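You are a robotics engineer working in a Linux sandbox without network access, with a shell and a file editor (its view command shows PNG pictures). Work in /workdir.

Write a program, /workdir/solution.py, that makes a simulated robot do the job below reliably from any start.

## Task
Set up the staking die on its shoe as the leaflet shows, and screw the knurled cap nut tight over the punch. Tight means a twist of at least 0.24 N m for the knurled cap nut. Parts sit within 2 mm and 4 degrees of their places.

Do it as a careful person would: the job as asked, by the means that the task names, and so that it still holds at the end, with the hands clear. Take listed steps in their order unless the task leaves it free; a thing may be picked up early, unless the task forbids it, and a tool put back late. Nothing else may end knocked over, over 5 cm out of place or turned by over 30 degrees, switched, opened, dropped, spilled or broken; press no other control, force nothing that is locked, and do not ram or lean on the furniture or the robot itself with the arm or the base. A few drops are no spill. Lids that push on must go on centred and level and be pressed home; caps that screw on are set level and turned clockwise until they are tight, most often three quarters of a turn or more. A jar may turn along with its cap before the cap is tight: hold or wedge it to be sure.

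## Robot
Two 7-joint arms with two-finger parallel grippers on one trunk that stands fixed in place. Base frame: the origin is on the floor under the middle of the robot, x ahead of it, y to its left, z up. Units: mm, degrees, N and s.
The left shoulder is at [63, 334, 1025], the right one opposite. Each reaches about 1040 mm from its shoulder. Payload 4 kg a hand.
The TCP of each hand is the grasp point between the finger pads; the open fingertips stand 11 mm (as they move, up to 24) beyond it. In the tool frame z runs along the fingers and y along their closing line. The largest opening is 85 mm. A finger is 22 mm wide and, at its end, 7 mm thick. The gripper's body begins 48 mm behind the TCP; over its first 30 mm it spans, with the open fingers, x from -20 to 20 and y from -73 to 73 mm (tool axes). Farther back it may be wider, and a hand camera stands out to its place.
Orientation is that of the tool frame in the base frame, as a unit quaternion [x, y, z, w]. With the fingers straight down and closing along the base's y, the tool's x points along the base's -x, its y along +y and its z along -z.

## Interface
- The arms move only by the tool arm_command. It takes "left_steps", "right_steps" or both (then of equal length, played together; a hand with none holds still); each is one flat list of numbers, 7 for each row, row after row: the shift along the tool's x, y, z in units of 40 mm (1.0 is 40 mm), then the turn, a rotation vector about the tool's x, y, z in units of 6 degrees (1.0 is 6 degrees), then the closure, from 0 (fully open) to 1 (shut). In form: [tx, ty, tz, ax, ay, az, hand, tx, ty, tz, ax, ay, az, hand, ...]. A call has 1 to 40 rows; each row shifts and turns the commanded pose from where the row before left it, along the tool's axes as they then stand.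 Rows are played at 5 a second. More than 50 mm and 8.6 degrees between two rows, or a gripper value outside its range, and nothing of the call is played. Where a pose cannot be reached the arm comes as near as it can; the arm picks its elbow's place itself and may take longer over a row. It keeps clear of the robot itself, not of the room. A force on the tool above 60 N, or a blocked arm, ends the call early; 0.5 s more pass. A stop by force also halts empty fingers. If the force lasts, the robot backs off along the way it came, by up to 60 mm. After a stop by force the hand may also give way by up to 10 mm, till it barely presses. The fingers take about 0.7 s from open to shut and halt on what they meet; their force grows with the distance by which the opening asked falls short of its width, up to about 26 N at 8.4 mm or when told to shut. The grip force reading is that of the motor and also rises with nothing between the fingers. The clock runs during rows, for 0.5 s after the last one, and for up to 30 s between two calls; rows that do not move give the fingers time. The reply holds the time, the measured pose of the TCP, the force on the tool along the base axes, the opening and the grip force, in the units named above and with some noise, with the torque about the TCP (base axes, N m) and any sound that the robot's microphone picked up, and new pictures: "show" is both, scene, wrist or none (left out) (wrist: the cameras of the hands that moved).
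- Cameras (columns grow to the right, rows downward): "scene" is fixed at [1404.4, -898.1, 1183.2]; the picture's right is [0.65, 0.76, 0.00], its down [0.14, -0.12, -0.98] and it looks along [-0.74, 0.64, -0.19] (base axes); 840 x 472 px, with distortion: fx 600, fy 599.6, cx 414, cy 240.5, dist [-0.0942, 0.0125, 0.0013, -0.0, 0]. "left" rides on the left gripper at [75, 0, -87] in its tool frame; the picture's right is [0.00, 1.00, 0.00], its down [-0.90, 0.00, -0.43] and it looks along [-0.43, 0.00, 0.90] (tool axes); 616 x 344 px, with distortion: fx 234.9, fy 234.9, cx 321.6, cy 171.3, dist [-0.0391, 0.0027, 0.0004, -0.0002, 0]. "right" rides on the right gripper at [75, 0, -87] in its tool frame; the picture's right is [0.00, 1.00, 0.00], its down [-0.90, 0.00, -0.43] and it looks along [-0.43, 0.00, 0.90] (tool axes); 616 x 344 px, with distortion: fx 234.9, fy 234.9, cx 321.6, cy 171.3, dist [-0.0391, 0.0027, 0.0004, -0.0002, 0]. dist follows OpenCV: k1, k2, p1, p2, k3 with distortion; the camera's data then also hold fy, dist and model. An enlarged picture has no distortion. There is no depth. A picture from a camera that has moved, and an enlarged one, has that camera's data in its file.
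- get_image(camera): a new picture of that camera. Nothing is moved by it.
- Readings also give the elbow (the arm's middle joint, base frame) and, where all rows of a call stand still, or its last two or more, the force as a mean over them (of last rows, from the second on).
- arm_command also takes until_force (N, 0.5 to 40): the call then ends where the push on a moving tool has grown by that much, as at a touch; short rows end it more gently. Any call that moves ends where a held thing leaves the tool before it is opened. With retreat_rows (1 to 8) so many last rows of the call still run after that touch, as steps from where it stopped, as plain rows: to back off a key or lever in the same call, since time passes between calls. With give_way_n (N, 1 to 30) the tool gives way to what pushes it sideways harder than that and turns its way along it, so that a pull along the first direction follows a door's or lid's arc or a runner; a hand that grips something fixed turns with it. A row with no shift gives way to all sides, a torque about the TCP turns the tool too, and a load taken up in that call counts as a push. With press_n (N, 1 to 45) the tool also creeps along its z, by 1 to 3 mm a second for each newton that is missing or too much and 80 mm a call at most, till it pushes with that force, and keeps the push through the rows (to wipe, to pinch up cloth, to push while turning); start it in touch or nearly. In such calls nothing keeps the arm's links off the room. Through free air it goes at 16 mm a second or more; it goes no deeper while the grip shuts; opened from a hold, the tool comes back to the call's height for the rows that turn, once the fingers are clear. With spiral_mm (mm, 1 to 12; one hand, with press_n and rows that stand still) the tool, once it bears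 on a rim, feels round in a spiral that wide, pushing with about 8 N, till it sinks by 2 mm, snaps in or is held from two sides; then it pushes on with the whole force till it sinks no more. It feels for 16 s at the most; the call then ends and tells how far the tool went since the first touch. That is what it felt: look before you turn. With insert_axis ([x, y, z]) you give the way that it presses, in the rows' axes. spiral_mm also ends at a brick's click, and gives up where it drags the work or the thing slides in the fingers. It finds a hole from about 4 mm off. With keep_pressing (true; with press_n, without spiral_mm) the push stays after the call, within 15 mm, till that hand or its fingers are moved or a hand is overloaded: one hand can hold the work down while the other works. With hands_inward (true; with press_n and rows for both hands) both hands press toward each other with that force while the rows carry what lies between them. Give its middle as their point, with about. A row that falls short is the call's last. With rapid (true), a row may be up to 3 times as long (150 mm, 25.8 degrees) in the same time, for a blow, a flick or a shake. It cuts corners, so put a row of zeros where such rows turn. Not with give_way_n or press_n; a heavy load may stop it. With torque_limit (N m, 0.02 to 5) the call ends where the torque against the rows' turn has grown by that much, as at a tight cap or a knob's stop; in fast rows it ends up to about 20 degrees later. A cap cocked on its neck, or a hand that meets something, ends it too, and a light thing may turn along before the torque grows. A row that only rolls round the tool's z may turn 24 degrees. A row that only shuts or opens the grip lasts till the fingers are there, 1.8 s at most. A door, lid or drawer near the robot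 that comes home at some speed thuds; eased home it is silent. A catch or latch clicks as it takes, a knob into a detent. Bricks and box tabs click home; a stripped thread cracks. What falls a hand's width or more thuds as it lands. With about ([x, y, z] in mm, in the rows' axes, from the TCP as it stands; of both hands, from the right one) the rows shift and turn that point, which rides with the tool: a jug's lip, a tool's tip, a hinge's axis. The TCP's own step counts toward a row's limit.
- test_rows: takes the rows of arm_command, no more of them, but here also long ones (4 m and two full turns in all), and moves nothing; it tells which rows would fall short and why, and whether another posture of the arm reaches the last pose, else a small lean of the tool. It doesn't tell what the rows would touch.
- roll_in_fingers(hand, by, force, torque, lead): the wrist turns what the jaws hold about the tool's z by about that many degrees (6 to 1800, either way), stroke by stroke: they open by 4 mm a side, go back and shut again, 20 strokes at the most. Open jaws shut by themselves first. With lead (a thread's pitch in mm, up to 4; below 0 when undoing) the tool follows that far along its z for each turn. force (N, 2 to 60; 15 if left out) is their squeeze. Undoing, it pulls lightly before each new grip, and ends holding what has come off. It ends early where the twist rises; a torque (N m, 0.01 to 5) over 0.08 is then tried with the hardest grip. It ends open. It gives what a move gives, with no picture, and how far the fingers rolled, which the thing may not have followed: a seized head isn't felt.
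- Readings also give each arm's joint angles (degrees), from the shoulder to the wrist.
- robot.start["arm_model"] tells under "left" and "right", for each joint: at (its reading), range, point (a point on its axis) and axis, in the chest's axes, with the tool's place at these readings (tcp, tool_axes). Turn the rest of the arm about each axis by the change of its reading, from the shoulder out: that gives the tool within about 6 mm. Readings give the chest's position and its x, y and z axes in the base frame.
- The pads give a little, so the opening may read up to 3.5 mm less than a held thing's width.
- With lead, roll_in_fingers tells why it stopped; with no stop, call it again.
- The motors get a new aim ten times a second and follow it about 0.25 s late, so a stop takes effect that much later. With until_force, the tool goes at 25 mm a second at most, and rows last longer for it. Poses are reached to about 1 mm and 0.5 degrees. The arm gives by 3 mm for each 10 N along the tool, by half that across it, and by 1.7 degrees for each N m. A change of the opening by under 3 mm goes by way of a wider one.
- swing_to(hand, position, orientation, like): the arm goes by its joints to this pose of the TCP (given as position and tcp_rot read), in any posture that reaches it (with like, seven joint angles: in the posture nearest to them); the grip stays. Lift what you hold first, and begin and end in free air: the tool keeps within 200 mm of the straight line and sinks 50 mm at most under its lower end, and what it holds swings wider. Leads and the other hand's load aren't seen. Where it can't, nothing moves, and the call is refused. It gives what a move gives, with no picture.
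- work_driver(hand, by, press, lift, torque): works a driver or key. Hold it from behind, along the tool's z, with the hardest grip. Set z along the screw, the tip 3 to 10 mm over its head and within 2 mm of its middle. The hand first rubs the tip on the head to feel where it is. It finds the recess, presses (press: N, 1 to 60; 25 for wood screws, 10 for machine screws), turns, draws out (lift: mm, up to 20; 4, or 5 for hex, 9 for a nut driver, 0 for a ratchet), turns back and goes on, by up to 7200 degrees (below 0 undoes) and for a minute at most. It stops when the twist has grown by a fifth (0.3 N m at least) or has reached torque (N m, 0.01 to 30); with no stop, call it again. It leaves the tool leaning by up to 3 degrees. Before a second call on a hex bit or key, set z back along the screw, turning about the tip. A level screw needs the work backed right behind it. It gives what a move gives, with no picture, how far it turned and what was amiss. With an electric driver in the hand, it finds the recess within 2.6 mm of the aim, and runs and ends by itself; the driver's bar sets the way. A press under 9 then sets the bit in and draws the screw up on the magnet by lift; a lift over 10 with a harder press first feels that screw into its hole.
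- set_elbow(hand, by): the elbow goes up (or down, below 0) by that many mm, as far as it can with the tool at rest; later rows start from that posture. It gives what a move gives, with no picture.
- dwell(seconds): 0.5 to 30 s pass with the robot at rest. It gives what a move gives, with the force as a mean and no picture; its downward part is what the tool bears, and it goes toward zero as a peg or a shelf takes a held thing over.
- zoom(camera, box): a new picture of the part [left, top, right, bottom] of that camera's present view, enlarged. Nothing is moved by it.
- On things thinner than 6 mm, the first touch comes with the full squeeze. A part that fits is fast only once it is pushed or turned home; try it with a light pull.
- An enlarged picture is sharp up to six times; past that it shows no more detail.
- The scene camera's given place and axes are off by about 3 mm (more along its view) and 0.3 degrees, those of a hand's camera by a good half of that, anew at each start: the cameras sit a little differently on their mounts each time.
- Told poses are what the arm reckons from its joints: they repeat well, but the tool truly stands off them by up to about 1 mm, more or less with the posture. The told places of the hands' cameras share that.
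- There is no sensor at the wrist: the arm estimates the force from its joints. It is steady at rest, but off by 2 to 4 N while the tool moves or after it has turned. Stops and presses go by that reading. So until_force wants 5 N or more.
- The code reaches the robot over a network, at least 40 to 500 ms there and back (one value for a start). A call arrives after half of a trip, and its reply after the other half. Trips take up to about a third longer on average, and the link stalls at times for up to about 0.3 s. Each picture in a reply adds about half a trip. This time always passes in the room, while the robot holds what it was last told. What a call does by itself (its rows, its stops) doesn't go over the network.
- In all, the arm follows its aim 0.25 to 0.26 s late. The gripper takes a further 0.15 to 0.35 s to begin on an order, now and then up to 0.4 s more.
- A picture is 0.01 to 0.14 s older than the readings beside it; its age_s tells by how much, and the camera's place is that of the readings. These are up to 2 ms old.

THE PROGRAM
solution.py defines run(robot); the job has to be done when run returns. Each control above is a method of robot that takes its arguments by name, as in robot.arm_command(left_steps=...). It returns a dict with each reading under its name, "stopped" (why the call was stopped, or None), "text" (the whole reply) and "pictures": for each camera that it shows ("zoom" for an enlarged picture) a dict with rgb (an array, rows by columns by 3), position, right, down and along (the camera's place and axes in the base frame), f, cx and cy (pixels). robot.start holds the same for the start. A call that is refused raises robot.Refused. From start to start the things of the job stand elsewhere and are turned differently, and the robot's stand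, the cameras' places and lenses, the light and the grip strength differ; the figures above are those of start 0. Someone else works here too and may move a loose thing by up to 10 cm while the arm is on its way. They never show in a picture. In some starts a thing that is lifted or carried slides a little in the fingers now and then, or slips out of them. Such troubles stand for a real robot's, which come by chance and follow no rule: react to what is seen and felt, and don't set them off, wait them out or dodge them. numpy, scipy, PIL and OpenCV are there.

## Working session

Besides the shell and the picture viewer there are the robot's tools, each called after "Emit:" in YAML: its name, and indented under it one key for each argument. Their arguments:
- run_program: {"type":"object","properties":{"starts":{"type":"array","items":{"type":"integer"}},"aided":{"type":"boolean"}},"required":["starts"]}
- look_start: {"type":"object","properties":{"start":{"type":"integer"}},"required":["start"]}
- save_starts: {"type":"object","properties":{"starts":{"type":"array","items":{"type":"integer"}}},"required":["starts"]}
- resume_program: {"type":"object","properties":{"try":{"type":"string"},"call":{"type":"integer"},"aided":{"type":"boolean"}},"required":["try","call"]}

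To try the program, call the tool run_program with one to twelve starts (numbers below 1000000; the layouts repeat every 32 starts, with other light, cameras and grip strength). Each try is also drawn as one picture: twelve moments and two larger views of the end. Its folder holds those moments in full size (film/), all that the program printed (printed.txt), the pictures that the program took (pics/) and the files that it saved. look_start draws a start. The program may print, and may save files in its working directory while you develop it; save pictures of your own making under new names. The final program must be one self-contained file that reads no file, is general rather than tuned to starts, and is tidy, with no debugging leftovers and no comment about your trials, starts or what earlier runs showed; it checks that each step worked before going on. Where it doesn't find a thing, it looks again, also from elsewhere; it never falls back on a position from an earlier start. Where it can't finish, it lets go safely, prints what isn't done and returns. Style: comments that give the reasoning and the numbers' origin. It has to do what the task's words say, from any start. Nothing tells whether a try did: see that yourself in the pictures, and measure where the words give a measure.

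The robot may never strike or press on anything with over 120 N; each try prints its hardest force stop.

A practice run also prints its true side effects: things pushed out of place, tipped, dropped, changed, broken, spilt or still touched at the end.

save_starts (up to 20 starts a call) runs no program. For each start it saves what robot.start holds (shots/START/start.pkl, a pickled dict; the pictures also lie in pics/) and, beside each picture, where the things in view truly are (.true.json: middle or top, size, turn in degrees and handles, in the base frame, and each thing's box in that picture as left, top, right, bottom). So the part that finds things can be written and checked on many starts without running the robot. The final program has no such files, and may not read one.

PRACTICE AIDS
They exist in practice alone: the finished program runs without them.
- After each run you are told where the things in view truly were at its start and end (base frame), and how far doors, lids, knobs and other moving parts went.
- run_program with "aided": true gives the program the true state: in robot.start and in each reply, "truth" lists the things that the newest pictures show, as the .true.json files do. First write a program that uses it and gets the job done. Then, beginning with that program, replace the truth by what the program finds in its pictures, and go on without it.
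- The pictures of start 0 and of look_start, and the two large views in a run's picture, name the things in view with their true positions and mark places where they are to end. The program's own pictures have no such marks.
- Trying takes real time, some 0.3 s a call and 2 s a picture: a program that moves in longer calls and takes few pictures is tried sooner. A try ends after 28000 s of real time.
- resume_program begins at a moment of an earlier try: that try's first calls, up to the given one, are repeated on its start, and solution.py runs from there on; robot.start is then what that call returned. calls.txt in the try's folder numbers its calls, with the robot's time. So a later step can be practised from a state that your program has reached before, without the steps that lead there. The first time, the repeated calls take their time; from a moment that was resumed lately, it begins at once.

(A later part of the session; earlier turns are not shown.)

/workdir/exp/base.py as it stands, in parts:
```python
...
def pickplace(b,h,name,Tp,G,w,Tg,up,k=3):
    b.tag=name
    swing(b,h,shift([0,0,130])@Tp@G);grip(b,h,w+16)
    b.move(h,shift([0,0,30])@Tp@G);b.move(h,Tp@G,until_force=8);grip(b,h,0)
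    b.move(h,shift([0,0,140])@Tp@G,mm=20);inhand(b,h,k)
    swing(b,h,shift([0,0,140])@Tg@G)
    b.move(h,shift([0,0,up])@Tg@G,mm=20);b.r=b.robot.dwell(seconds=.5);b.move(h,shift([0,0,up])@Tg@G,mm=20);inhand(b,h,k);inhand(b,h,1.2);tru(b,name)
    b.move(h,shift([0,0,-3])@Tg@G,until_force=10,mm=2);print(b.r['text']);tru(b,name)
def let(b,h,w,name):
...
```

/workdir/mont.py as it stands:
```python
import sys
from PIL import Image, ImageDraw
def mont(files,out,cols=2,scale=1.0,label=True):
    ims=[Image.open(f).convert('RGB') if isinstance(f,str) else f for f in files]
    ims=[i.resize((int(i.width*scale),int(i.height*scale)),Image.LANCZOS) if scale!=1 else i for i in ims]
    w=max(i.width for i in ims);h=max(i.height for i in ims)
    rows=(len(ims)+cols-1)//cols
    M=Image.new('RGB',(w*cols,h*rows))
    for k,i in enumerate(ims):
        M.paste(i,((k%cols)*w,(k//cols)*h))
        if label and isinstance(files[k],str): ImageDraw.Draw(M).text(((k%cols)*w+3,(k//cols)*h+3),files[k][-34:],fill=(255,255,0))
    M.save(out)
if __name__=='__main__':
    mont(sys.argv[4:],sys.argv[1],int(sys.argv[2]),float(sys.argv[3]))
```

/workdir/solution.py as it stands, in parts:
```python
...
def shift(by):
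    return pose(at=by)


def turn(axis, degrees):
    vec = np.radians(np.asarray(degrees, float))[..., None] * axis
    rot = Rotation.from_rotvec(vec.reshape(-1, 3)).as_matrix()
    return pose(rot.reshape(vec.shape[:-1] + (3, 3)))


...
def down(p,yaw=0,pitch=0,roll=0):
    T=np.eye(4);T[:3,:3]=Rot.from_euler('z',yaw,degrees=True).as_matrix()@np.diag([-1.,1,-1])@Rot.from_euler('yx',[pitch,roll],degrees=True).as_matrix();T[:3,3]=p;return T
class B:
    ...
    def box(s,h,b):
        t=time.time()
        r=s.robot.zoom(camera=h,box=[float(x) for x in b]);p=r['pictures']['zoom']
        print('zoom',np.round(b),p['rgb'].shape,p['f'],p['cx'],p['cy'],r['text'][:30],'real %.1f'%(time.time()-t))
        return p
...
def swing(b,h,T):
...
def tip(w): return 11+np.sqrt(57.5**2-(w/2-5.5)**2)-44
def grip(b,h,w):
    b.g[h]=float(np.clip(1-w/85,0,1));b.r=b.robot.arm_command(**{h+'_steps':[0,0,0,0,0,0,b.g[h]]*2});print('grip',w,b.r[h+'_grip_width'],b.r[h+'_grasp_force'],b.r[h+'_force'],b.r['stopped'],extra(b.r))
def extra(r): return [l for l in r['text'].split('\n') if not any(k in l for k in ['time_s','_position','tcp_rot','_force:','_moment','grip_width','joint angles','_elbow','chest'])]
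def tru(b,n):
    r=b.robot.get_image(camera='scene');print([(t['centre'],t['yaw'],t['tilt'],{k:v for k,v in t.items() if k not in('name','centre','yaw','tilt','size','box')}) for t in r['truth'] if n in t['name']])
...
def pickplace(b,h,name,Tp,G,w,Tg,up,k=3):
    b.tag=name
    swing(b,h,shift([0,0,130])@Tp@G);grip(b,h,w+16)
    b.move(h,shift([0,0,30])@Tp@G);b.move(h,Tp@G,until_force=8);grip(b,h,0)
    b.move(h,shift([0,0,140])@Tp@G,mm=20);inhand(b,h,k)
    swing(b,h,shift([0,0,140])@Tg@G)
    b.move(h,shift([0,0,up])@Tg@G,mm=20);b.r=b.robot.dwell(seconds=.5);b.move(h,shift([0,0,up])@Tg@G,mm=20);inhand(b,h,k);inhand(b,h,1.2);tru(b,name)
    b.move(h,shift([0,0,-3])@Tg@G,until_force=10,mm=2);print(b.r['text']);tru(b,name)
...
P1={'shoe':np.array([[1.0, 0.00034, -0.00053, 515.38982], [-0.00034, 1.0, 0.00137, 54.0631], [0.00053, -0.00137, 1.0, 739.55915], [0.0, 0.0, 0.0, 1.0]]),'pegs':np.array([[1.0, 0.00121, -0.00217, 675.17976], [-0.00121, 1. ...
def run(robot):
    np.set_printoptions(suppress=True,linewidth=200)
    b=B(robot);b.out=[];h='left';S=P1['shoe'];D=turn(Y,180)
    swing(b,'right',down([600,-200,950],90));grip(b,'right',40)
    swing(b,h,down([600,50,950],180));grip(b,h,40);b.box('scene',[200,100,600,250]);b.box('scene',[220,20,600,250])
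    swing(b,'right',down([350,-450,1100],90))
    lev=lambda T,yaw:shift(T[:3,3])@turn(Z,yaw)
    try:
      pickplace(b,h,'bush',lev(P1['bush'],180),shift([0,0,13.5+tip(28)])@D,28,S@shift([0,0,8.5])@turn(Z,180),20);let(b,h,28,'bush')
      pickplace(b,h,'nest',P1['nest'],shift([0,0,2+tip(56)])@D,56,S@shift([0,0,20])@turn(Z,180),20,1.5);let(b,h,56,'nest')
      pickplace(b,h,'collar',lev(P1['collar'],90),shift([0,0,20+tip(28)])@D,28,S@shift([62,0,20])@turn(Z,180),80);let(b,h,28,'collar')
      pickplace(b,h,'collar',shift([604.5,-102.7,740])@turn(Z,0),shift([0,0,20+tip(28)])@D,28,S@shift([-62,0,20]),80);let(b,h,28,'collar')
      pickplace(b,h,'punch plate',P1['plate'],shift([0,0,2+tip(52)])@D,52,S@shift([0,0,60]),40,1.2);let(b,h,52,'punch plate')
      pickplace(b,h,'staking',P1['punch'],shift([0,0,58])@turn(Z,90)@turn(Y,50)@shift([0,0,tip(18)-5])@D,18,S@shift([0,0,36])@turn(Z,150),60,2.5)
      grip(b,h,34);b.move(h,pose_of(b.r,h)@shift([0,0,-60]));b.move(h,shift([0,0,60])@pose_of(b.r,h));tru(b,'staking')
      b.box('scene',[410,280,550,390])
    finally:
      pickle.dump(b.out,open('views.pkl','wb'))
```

View /workdir/v/a.png

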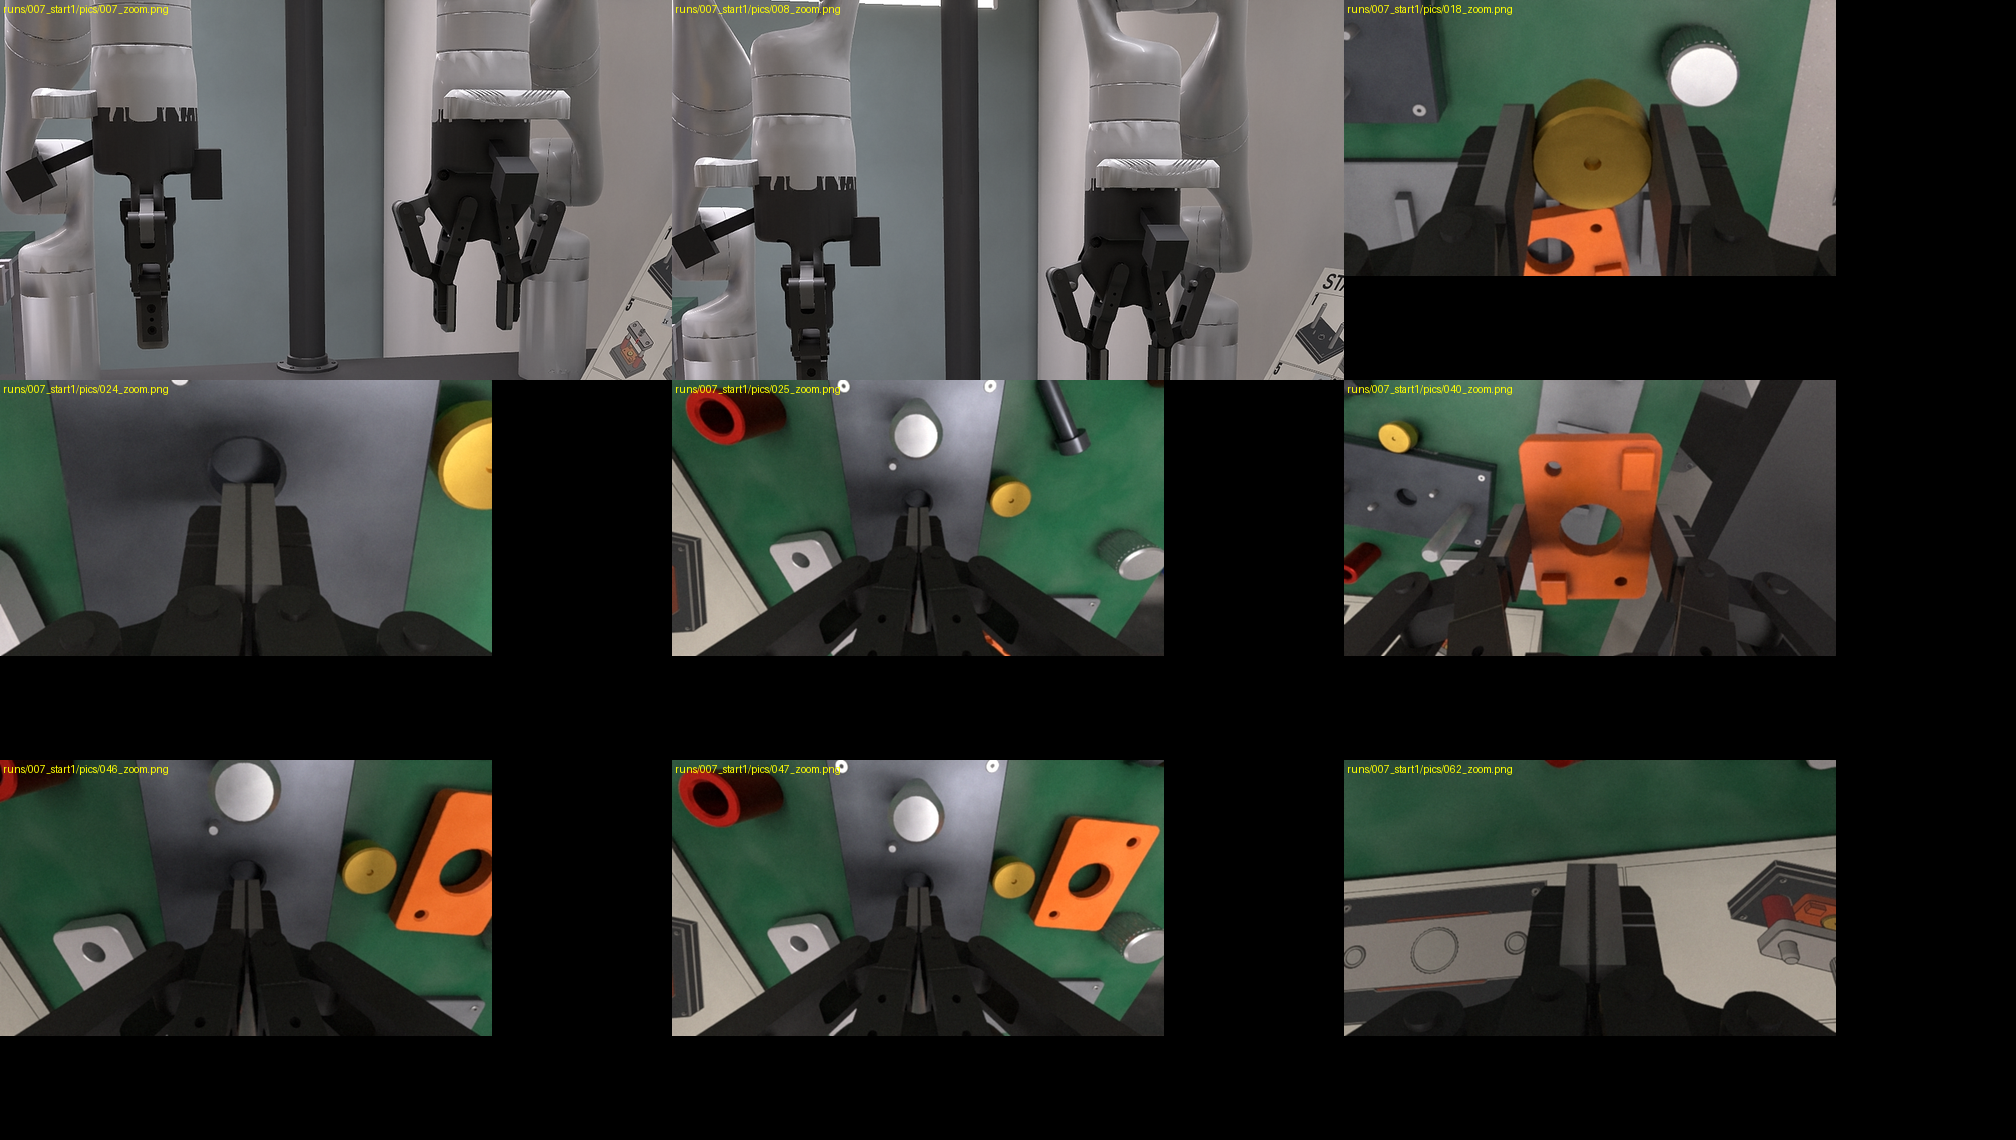

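```bash
cd /workdir; sed -i 's/until_force=10,mm=2)/until_force=10,mm=max(2,(up+8)\/38))/' solution.py exp/base.py; grep -c "up+8" solution.py
```

```text
1
```

Emit:
run_program:
  starts: [33,65]
  aided: true

```text
start 33: the program ran to its end; ended at 245 s after 123 calls; force stops 0; side effects: none; picture: runs/008_start33/film.png
truly, at the start (base frame, mm): brass anvil bush middle [511.0, -73.0, 752.0], turned 142.0 degrees; orange nest plate middle [342.0, -50.0, 762.0], turned 103.0 degrees; punch plate middle [399.0, 137.0, 764.0], turned 15.0 degrees; black staking punch middle [578.0, -36.0, 747.0], turned -57.0 degrees; red stop collar middle [576.0, 158.0, 760.0], turned 49.0 degrees; red stop collar middle [604.0, -102.0, 760.0], turned -126.0 degrees; knurled cap nut middle [460.0, -129.0, 752.0], turned -11.0 degrees; leaflet middle [549.0, 330.0, 873.0], turned 6.0 degrees
truly, at the end (base frame, mm): brass anvil bush middle [515.0, 55.0, 760.0], turned 143.0 degrees; orange nest plate middle [515.0, 55.0, 768.0], turned 180.0 degrees; punch plate middle [515.0, 55.0, 811.0], turned 0.0 degrees; black staking punch middle [515.0, 55.0, 805.0], turned 146.0 degrees; red stop collar middle [538.0, 166.0, 754.0], turned 78.0 degrees; red stop collar middle [453.0, 55.0, 780.0], turned -126.0 degrees; knurled cap nut middle [460.0, -129.0, 752.0], turned -11.0 degrees; leaflet middle [549.0, 330.0, 873.0], turned 6.0 degrees; scorched impeller middle [878.0, -15.0, 756.0], turned 0.0 degrees
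[-0.7 -0.8  0.1] [-0.06  0.09 -0.16] None [57.6, 52.3, 2.5, 71.9, 42.1, 84.4, -131.2] F [-3.2, -2.0, 0.5] t 228.7 real 1.8
move left [507.9  41.3 906. ] err [ 0.2  0.2 -0.1] [-0.12 -0.09 -0.13] None [57.4, 52.2, 2.5, 72.0, 42.1, 84.2, -131.1] F [-3.0, -3.5, -0.7] t 231.1 real 0.8
zoom [198. 137. 445. 274.] (346, 616, 3) 576.7 307.8 87.6 2.46 times; it has an f, cx an real 1.0
zoom [ 65.  57. 578. 344.] (346, 616, 3) 263.1 307.6 137.4 1.12 times; it has an f, cx an real 1.0
[([517.0, 55.0, 867.0], 148.0, 2, {'foot_top_z': [835.0, 898.0]})]
move left [507.9  41.3 843. ] err [-0.   0.5  6.6] [0.22 0.18 0.08] stopped in row 32 (left hand): the force on the tool changed by as much as was asked; the commanded pose now lies on the row's line, as far along as the tool got [57.8, 57.4, 3.2, 72.8, 41.8, 79.9, -134.6] F [0.5, 1.6, 3.1] t 239.7 real 5.3
time_s: 239.7
left_position: [507.9, 41.8, 849.6]
left_tcp_rot: [0.784, 0.453, 0.366, -0.213]
left_force: [0.5, 1.6, 3.1]
left_moment: [-0.36, 0.31, -0.05]
left_grip_width: 18.0
left_grasp_force: 29.1
left_joint angles: [57.8, 57.4, 3.2, 72.8, 41.8, 79.9, -134.6]
left_elbow: [253.8, 33.0, 1251.0]
right_position: [350.1, -449.7, 1099.6]
right_tcp_rot: [0.708, -0.706, -0.002, -0.001]
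right_force: [0.4, 2.0, -0.9]
right_moment: [-0.18, -0.16, -0.12]
right_grip_width: 39.7
right_grasp_force: 0.0
right_joint angles: [-18.4, 0.2, 4.5, 96.5, -0.2, 83.5, -67.0]
right_elbow: [60.1, -335.9, 1446.1]
left joints allow a turn about the tool's z of: [320.0, -110.0]
chest position: [0.0, -0.0, 1025.0]
chest axes: [[1.0, 0.0, 0.0], [0.0, 1.0, 0.0], [0.0, 0.0, 1.0]]
stopped in row 32 (left hand): the force on the tool changed by as much as was asked; the commanded pose now lies on the row's line, as far along as the tool got
[([515.0, 55.0, 810.0], 148.0, 2, {'foot_top_z': [779.0, 842.0]})]
grip 34 33.5 0.0 [1.0, 0.7, 2.0] None ['left_mean force: [0.66, 1.18, 2.19]', 'right_mean force: [0.58, 1.33, -1.33]', "left joints allow a turn about the tool's z of: [320.0, -110.0]"]
move left [484.8   2.3 888.3] err [ 0.1  0.  -0.7] [ 0.03 -0.13  0.08] None [61.3, 56.0, 2.7, 67.2, 39.9, 86.8, -132.5] F [1.4, 1.3, 1.1] t 243.0 real 0.7
move left [484.9   2.3 947.6] err [0.1 0.2 0.9] [ 0.07  0.02 -0.14] None [61.5, 51.4, 3.3, 64.6, 39.7, 92.0, -127.6] F [0.5, 1.5, 0.2] t 244.2 real 0.8
[([515.0, 55.0, 805.0], 146.0, 3, {'foot_top_z': [773.0, 837.0]})]
zoom [410 280 550 390] (475, 840, 3) 2553.3 136.2 -168.3 4.26 times; it has an f, cx an real 1.3

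start 65: the program ran to its end; ended at 253 s after 123 calls; force stops 0; side effects: none; picture: runs/008_start65/film.png
truly, at the start (base frame, mm): brass anvil bush middle [511.0, -72.0, 752.0], turned 142.0 degrees; orange nest plate middle [342.0, -50.0, 762.0], turned 103.0 degrees; punch plate middle [399.0, 138.0, 764.0], turned 15.0 degrees; black staking punch middle [578.0, -36.0, 747.0], turned -57.0 degrees; red stop collar middle [576.0, 158.0, 760.0], turned 49.0 degrees; red stop collar middle [604.0, -102.0, 760.0], turned -126.0 degrees; knurled cap nut middle [460.0, -129.0, 752.0], turned -11.0 degrees; leaflet middle [549.0, 330.0, 873.0], turned 6.0 degrees
truly, at the end (base frame, mm): brass anvil bush middle [515.0, 55.0, 760.0], turned 144.0 degrees; orange nest plate middle [515.0, 55.0, 768.0], turned 180.0 degrees; punch plate middle [515.0, 55.0, 811.0], turned 0.0 degrees; black staking punch middle [515.0, 55.0, 805.0], turned 129.0 degrees; red stop collar middle [577.0, 55.0, 780.0], turned 139.0 degrees; red stop collar middle [519.0, -128.0, 760.0], turned -127.0 degrees; knurled cap nut middle [460.0, -129.0, 752.0], turned -11.0 degrees; leaflet middle [549.0, 330.0, 873.0], turned 6.0 degrees; scorched impeller middle [878.0, -15.0, 756.0], turned 0.0 degrees
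-0. ] [-0.26  0.21  0.13] None [57.7, 52.2, 2.7, 72.1, 42.0, 84.2, -130.9] F [1.0, -0.3, -1.3] t 236.0 real 2.0
move left [507.9  41.3 906. ] err [-0.4  0.8  0.2] [-0.19  0.06  0.12] None [57.6, 52.1, 2.7, 72.3, 42.0, 84.0, -130.9] F [0.5, 0.2, -1.5] t 238.5 real 0.8
zoom [198. 137. 445. 274.] (346, 616, 3) 576.7 307.8 87.6 2.46 times; it has an f, cx an real 1.1
zoom [ 65.  57. 578. 344.] (346, 616, 3) 263.1 307.6 137.4 1.12 times; it has an f, cx an real 1.2
[([516.0, 55.0, 867.0], 142.0, 2, {'foot_top_z': [835.0, 899.0]})]
move left [507.9  41.3 843. ] err [-1.   0.6 21.2] [ 0.33  0.18 -0.16] stopped in row 24 (left hand): the force on the tool changed by as much as was asked; the commanded pose now lies on the row's line, as far along as the tool got [57.2, 56.1, 2.0, 72.7, 42.5, 81.6, -134.4] F [-1.9, -1.0, -7.2] t 246.1 real 5.9
time_s: 246.1
left_position: [506.9, 41.9, 864.2]
left_tcp_rot: [0.783, 0.455, 0.366, -0.213]
left_force: [-1.9, -1.0, -7.2]
left_moment: [0.17, 0.02, 0.02]
left_grip_width: 17.6
left_grasp_force: 20.7
left_joint angles: [57.2, 56.1, 2.0, 72.7, 42.5, 81.6, -134.4]
left_elbow: [254.0, 39.0, 1260.0]
right_position: [349.9, -450.0, 1100.0]
right_tcp_rot: [0.708, -0.706, 0.0, 0.0]
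right_force: [-3.1, 1.3, -0.3]
right_moment: [-0.19, -0.52, -0.23]
right_grip_width: 40.0
right_grasp_force: 0.0
right_joint angles: [-18.5, 0.1, 4.3, 96.5, 0.0, 83.4, -67.1]
right_elbow: [58.9, -335.0, 1446.2]
left joints allow a turn about the tool's z of: [320.0, -110.0]
chest position: [0.1, -0.1, 1024.9]
chest axes: [[1.0, 0.0, 0.0], [0.0, 1.0, 0.0], [0.0, 0.0, 1.0]]
stopped in row 24 (left hand): the force on the tool changed by as much as was asked; the commanded pose now lies on the row's line, as far along as the tool got
[([514.0, 55.0, 825.0], 140.0, 0, {'foot_top_z': [794.0, 857.0]})]
grip 34 33.6 0.0 [-0.5, -1.0, -0.5] None ['left_mean force: [-0.42, -0.96, -0.94]', 'right_mean force: [-3.21, 0.94, -0.69]', "left joints allow a turn about the tool's z of: [320.0, -110.0]"]
move left [484.4   2.1 904.1] err [1.4 0.1 0.9] [ 0.03 -0.13  0.08] None [60.5, 55.3, 1.5, 65.2, 40.4, 89.8, -131.2] F [-0.7, -0.7, -2.2] t 250.5 real 1.0
move left [485.8   2.2 965. ] err [-0.5 -0.2  0.3] [ 0.05 -0.09  0.02] None [60.8, 51.1, 2.2, 62.0, 40.2, 95.1, -126.1] F [0.3, -2.3, -0.6] t 251.8 real 0.9
[([515.0, 55.0, 805.0], 129.0, 3, {'foot_top_z': [773.0, 837.0]})]
zoom [410 280 550 390] (475, 840, 3) 2553.3 136.2 -168.3 4.26 times; it has an f, cx an real 1.5
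```

```bash
cd /workdir; for s in 33 65; do echo == $s; grep "^grip 0\|^\[(\|stopped.*F \|left the" runs/008_start$s/printed.txt | sed "s/\['left_mean.*//; s/the commanded pose[^[]*\[[^]]*\]//; s/real .*//; s/the force on the tool changed by as much as was asked/FORCE/; s/{'foot_top_z': //g" | cut -c1-170; done; python3 mont.py v/a.png 4 0.75 $(ls runs/008_start33/pics/*zoom.png | sed -n '4p;5p;7p;9p;12p;13p;15p;16p;18p;19p;20p') $(ls runs/008_start65/pics/*zoom.png | sed -n '12p')
```

```text
== 33
grip 0 27.6 28.9 [-0.2, 0.5, 0.3] None 
[([515.0, 54.0, 780.0], 143.0, 1, [768.0, 792.0]})]
[([515.0, 55.0, 760.0], 143.0, 0, [748.0, 772.0]})]
[([515.0, 55.0, 760.0], 143.0, 0, [749.0, 772.0]})]
grip 0 56.1 28.6 [-1.7, 0.6, 0.0] None 
[([515.0, 53.0, 784.0], 180.0, 0, [776.0, 792.0]})]
move left [515.4  54.1 778.5] err [0.  0.5 6.9] [ 0.08 -0.14 -0.25] stopped in row 12 (left hand): FORCE;  F [-1.4, 0.6, 2.3] t 86.2 
[([515.0, 55.0, 768.0], 180.0, 0, [760.0, 776.0]})]
[([515.0, 55.0, 768.0], 180.0, 0, [760.0, 776.0]})]
grip 0 27.9 28.8 [-0.3, 0.1, 0.1] None 
move left [576.6 157.5 923.4] err [  0.9  -0.2 -19.1] [ 0.32  0.32 -0.16] stopped in row 8 (left hand): the held thing left the tool;  F [0.3, 0.0, -0.6] t 106.4 
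[([538.0, 166.0, 754.0], 78.0, 90, [735.0, 774.0]}), ([604.0, -102.0, 760.0], -126.0, 0, [740.0, 780.0]})]
move left [577.4  54.1 800.5] err [ 0.  -0.3 55.4] [ 0.42 -0.15  0.21] stopped in row 16 (left hand): FORCE;  F [-0.5, 0.0, 2.0] t 122.2 
[([538.0, 166.0, 754.0], 78.0, 90, [735.0, 774.0]}), ([604.0, -102.0, 760.0], -126.0, 0, [740.0, 780.0]})]
[([538.0, 166.0, 754.0], 78.0, 90, [735.0, 774.0]}), ([604.0, -102.0, 760.0], -126.0, 0, [740.0, 780.0]})]
grip 0 27.9 28.2 [0.8, 0.2, 0.3] None 
[([538.0, 166.0, 754.0], 78.0, 90, [735.0, 774.0]}), ([452.0, 54.0, 859.0], -126.0, 0, [839.0, 880.0]})]
[([538.0, 166.0, 754.0], 78.0, 90, [735.0, 774.0]}), ([453.0, 55.0, 780.0], -126.0, 0, [760.0, 800.0]})]
[([538.0, 166.0, 754.0], 78.0, 90, [735.0, 774.0]}), ([453.0, 55.0, 780.0], -126.0, 0, [760.0, 800.0]})]
grip 0 52.1 29.5 [-1.3, 0.4, 2.2] None 
[([515.0, 55.0, 855.0], 0.0, 1, [841.0, 869.0]})]
[([515.0, 55.0, 814.0], 0.0, 1, [799.0, 828.0]})]
[([515.0, 55.0, 811.0], 0.0, 3, [793.0, 830.0]})]
grip 0 18.0 28.7 [-0.2, -1.0, 2.1] None 
[([517.0, 55.0, 867.0], 148.0, 2, [835.0, 898.0]})]
move left [507.9  41.3 843. ] err [-0.   0.5  6.6] [0.22 0.18 0.08] stopped in row 32 (left hand): FORCE;  F [0.5, 1.6, 3.1] t 239.7 
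[([515.0, 55.0, 810.0], 148.0, 2, [779.0, 842.0]})]
[([515.0, 55.0, 805.0], 146.0, 3, [773.0, 837.0]})]
== 65
grip 0 27.5 20.8 [-1.0, 0.2, 1.9] None 
[([515.0, 54.0, 780.0], 143.0, 1, [768.0, 792.0]})]
[([515.0, 55.0, 760.0], 143.0, 1, [748.0, 772.0]})]
[([515.0, 55.0, 760.0], 144.0, 0, [749.0, 772.0]})]
grip 0 56.0 21.0 [-1.4, 1.6, 1.1] None 
[([514.0, 53.0, 788.0], -180.0, 0, [779.0, 796.0]})]
[([515.0, 55.0, 768.0], 180.0, 0, [760.0, 776.0]})]
[([515.0, 55.0, 768.0], 180.0, 0, [760.0, 776.0]})]
grip 0 28.2 20.7 [0.1, -0.4, -0.2] None 
[([577.0, 54.0, 860.0], 139.0, 1, [839.0, 880.0]}), ([604.0, -102.0, 760.0], -126.0, 0, [740.0, 780.0]})]
[([577.0, 55.0, 780.0], 139.0, 0, [760.0, 800.0]}), ([604.0, -102.0, 760.0], -126.0, 0, [740.0, 780.0]})]
[([577.0, 55.0, 780.0], 139.0, 0, [760.0, 800.0]}), ([604.0, -102.0, 760.0], -126.0, 0, [740.0, 780.0]})]
grip 0 0.0 16.5 [-0.5, 0.8, 0.7] None 
[([577.0, 55.0, 780.0], 139.0, 0, [760.0, 800.0]}), ([519.0, -128.0, 760.0], -127.0, 0, [740.0, 780.0]})]
move left [453.4  54.2 800.4] err [-0.5 -0.2 54.8] [ 0.04  0.14 -0.02] stopped in row 16 (left hand): FORCE;  F [-0.6, 1.7, 0.4] t 170.7 
[([577.0, 55.0, 780.0], 139.0, 0, [760.0, 800.0]}), ([519.0, -128.0, 760.0], -127.0, 0, [740.0, 780.0]})]
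[([577.0, 55.0, 780.0], 139.0, 0, [760.0, 800.0]}), ([519.0, -128.0, 760.0], -127.0, 0, [740.0, 780.0]})]
grip 0 51.8 20.1 [0.4, 1.2, -0.5] None 
[([515.0, 54.0, 855.0], 0.0, 1, [841.0, 870.0]})]
[([515.0, 55.0, 814.0], 0.0, 1, [799.0, 829.0]})]
[([515.0, 55.0, 811.0], 0.0, 3, [793.0, 830.0]})]
grip 0 17.9 20.7 [1.2, -1.6, -1.2] None 
[([516.0, 55.0, 867.0], 142.0, 2, [835.0, 899.0]})]
move left [507.9  41.3 843. ] err [-1.   0.6 21.2] [ 0.33  0.18 -0.16] stopped in row 24 (left hand): FORCE;  F [-1.9, -1.0, -7.2] t 246.1 
[([514.0, 55.0, 825.0], 140.0, 0, [794.0, 857.0]})]
[([515.0, 55.0, 805.0], 129.0, 3, [773.0, 837.0]})]
```

View /workdir/v/a.png

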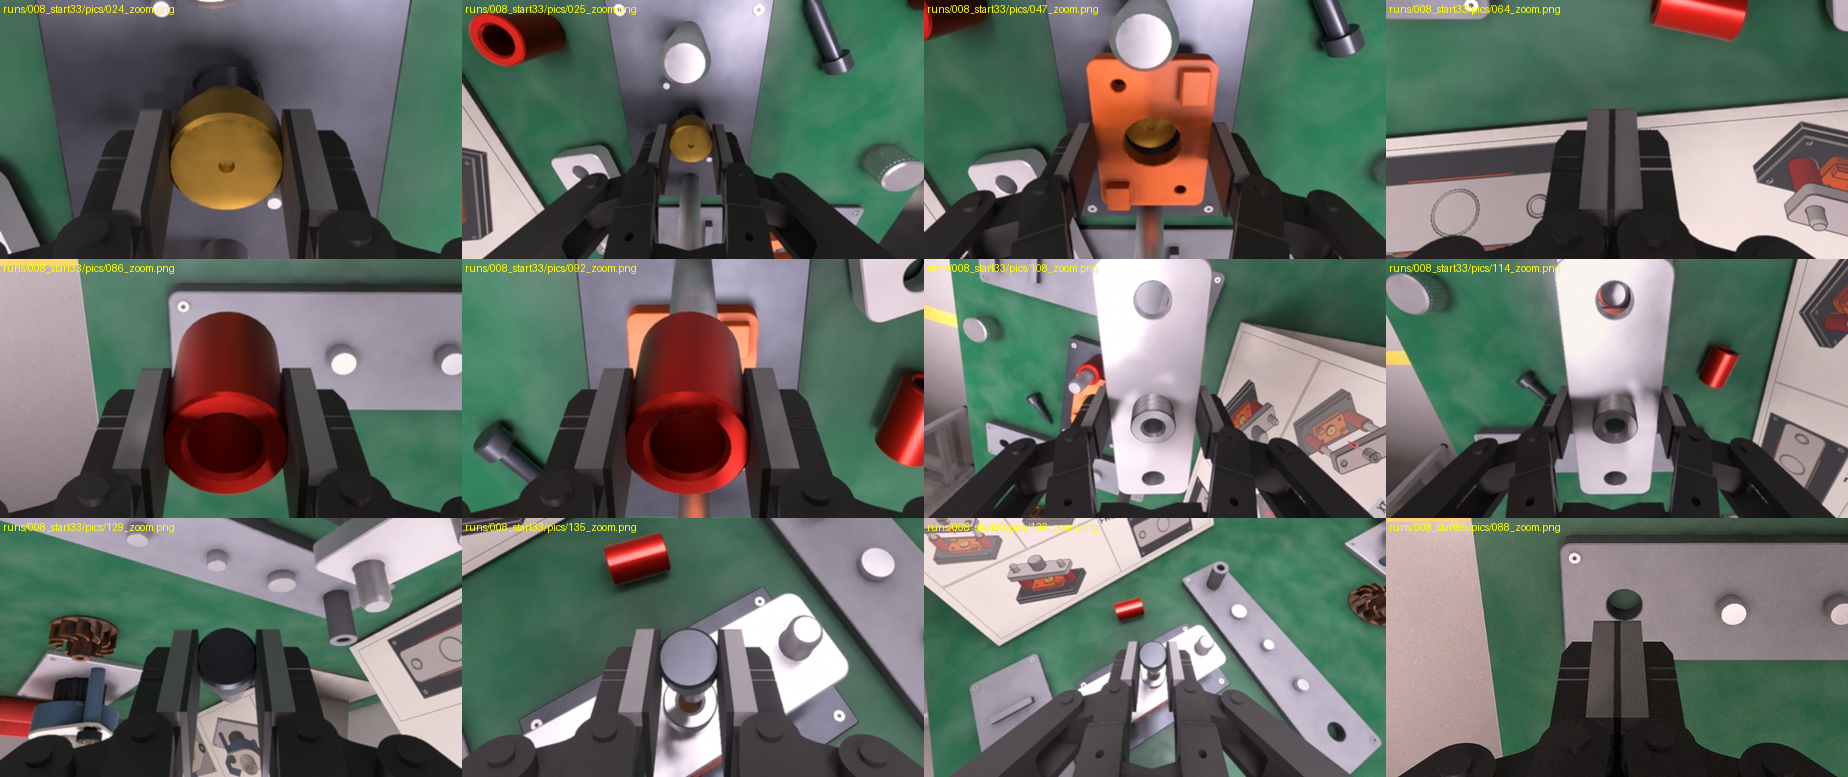

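```bash
cd /workdir; python3 - <<'E'
s=open('solution.py').read()
s=s.replace("""    swing(b,'right',down([600,-200,950],90));grip(b,'right',40)
    swing(b,h,down([600,50,950],180));grip(b,h,40);b.box('scene',[200,100,600,250]);b.box('scene',[220,20,600,250])
""","")
s=s.replace("""      b.box('scene',[410,280,550,390])
""","""      b.box('scene',[410,280,550,390]);print('NUT')
      pickplace(b,h,'knurled',lev(P1['nut'],200),shift([0,0,8+tip(36)])@D,36,S@shift([0,0,76])@turn(Z,300),35,2.5)
      b.box('scene',[410,280,550,390])
      for i in range(9):
        b.r=robot.arm_command(left_steps=[0,0,0,0,0,1,1]*5,press_n=5,torque_limit=0.3);print(b.r['left_position'],b.r['left_force'],b.r['left_moment'],b.r['left_joint angles'][6],extra(b.r));tru(b,'knurled')
        if b.r['stopped']:break
      b.box('scene',[410,280,550,390])
""")
open('solution.py','w').write(s);open('exp/manual.py','w').write(s)
E
```

```text
(no output)
```

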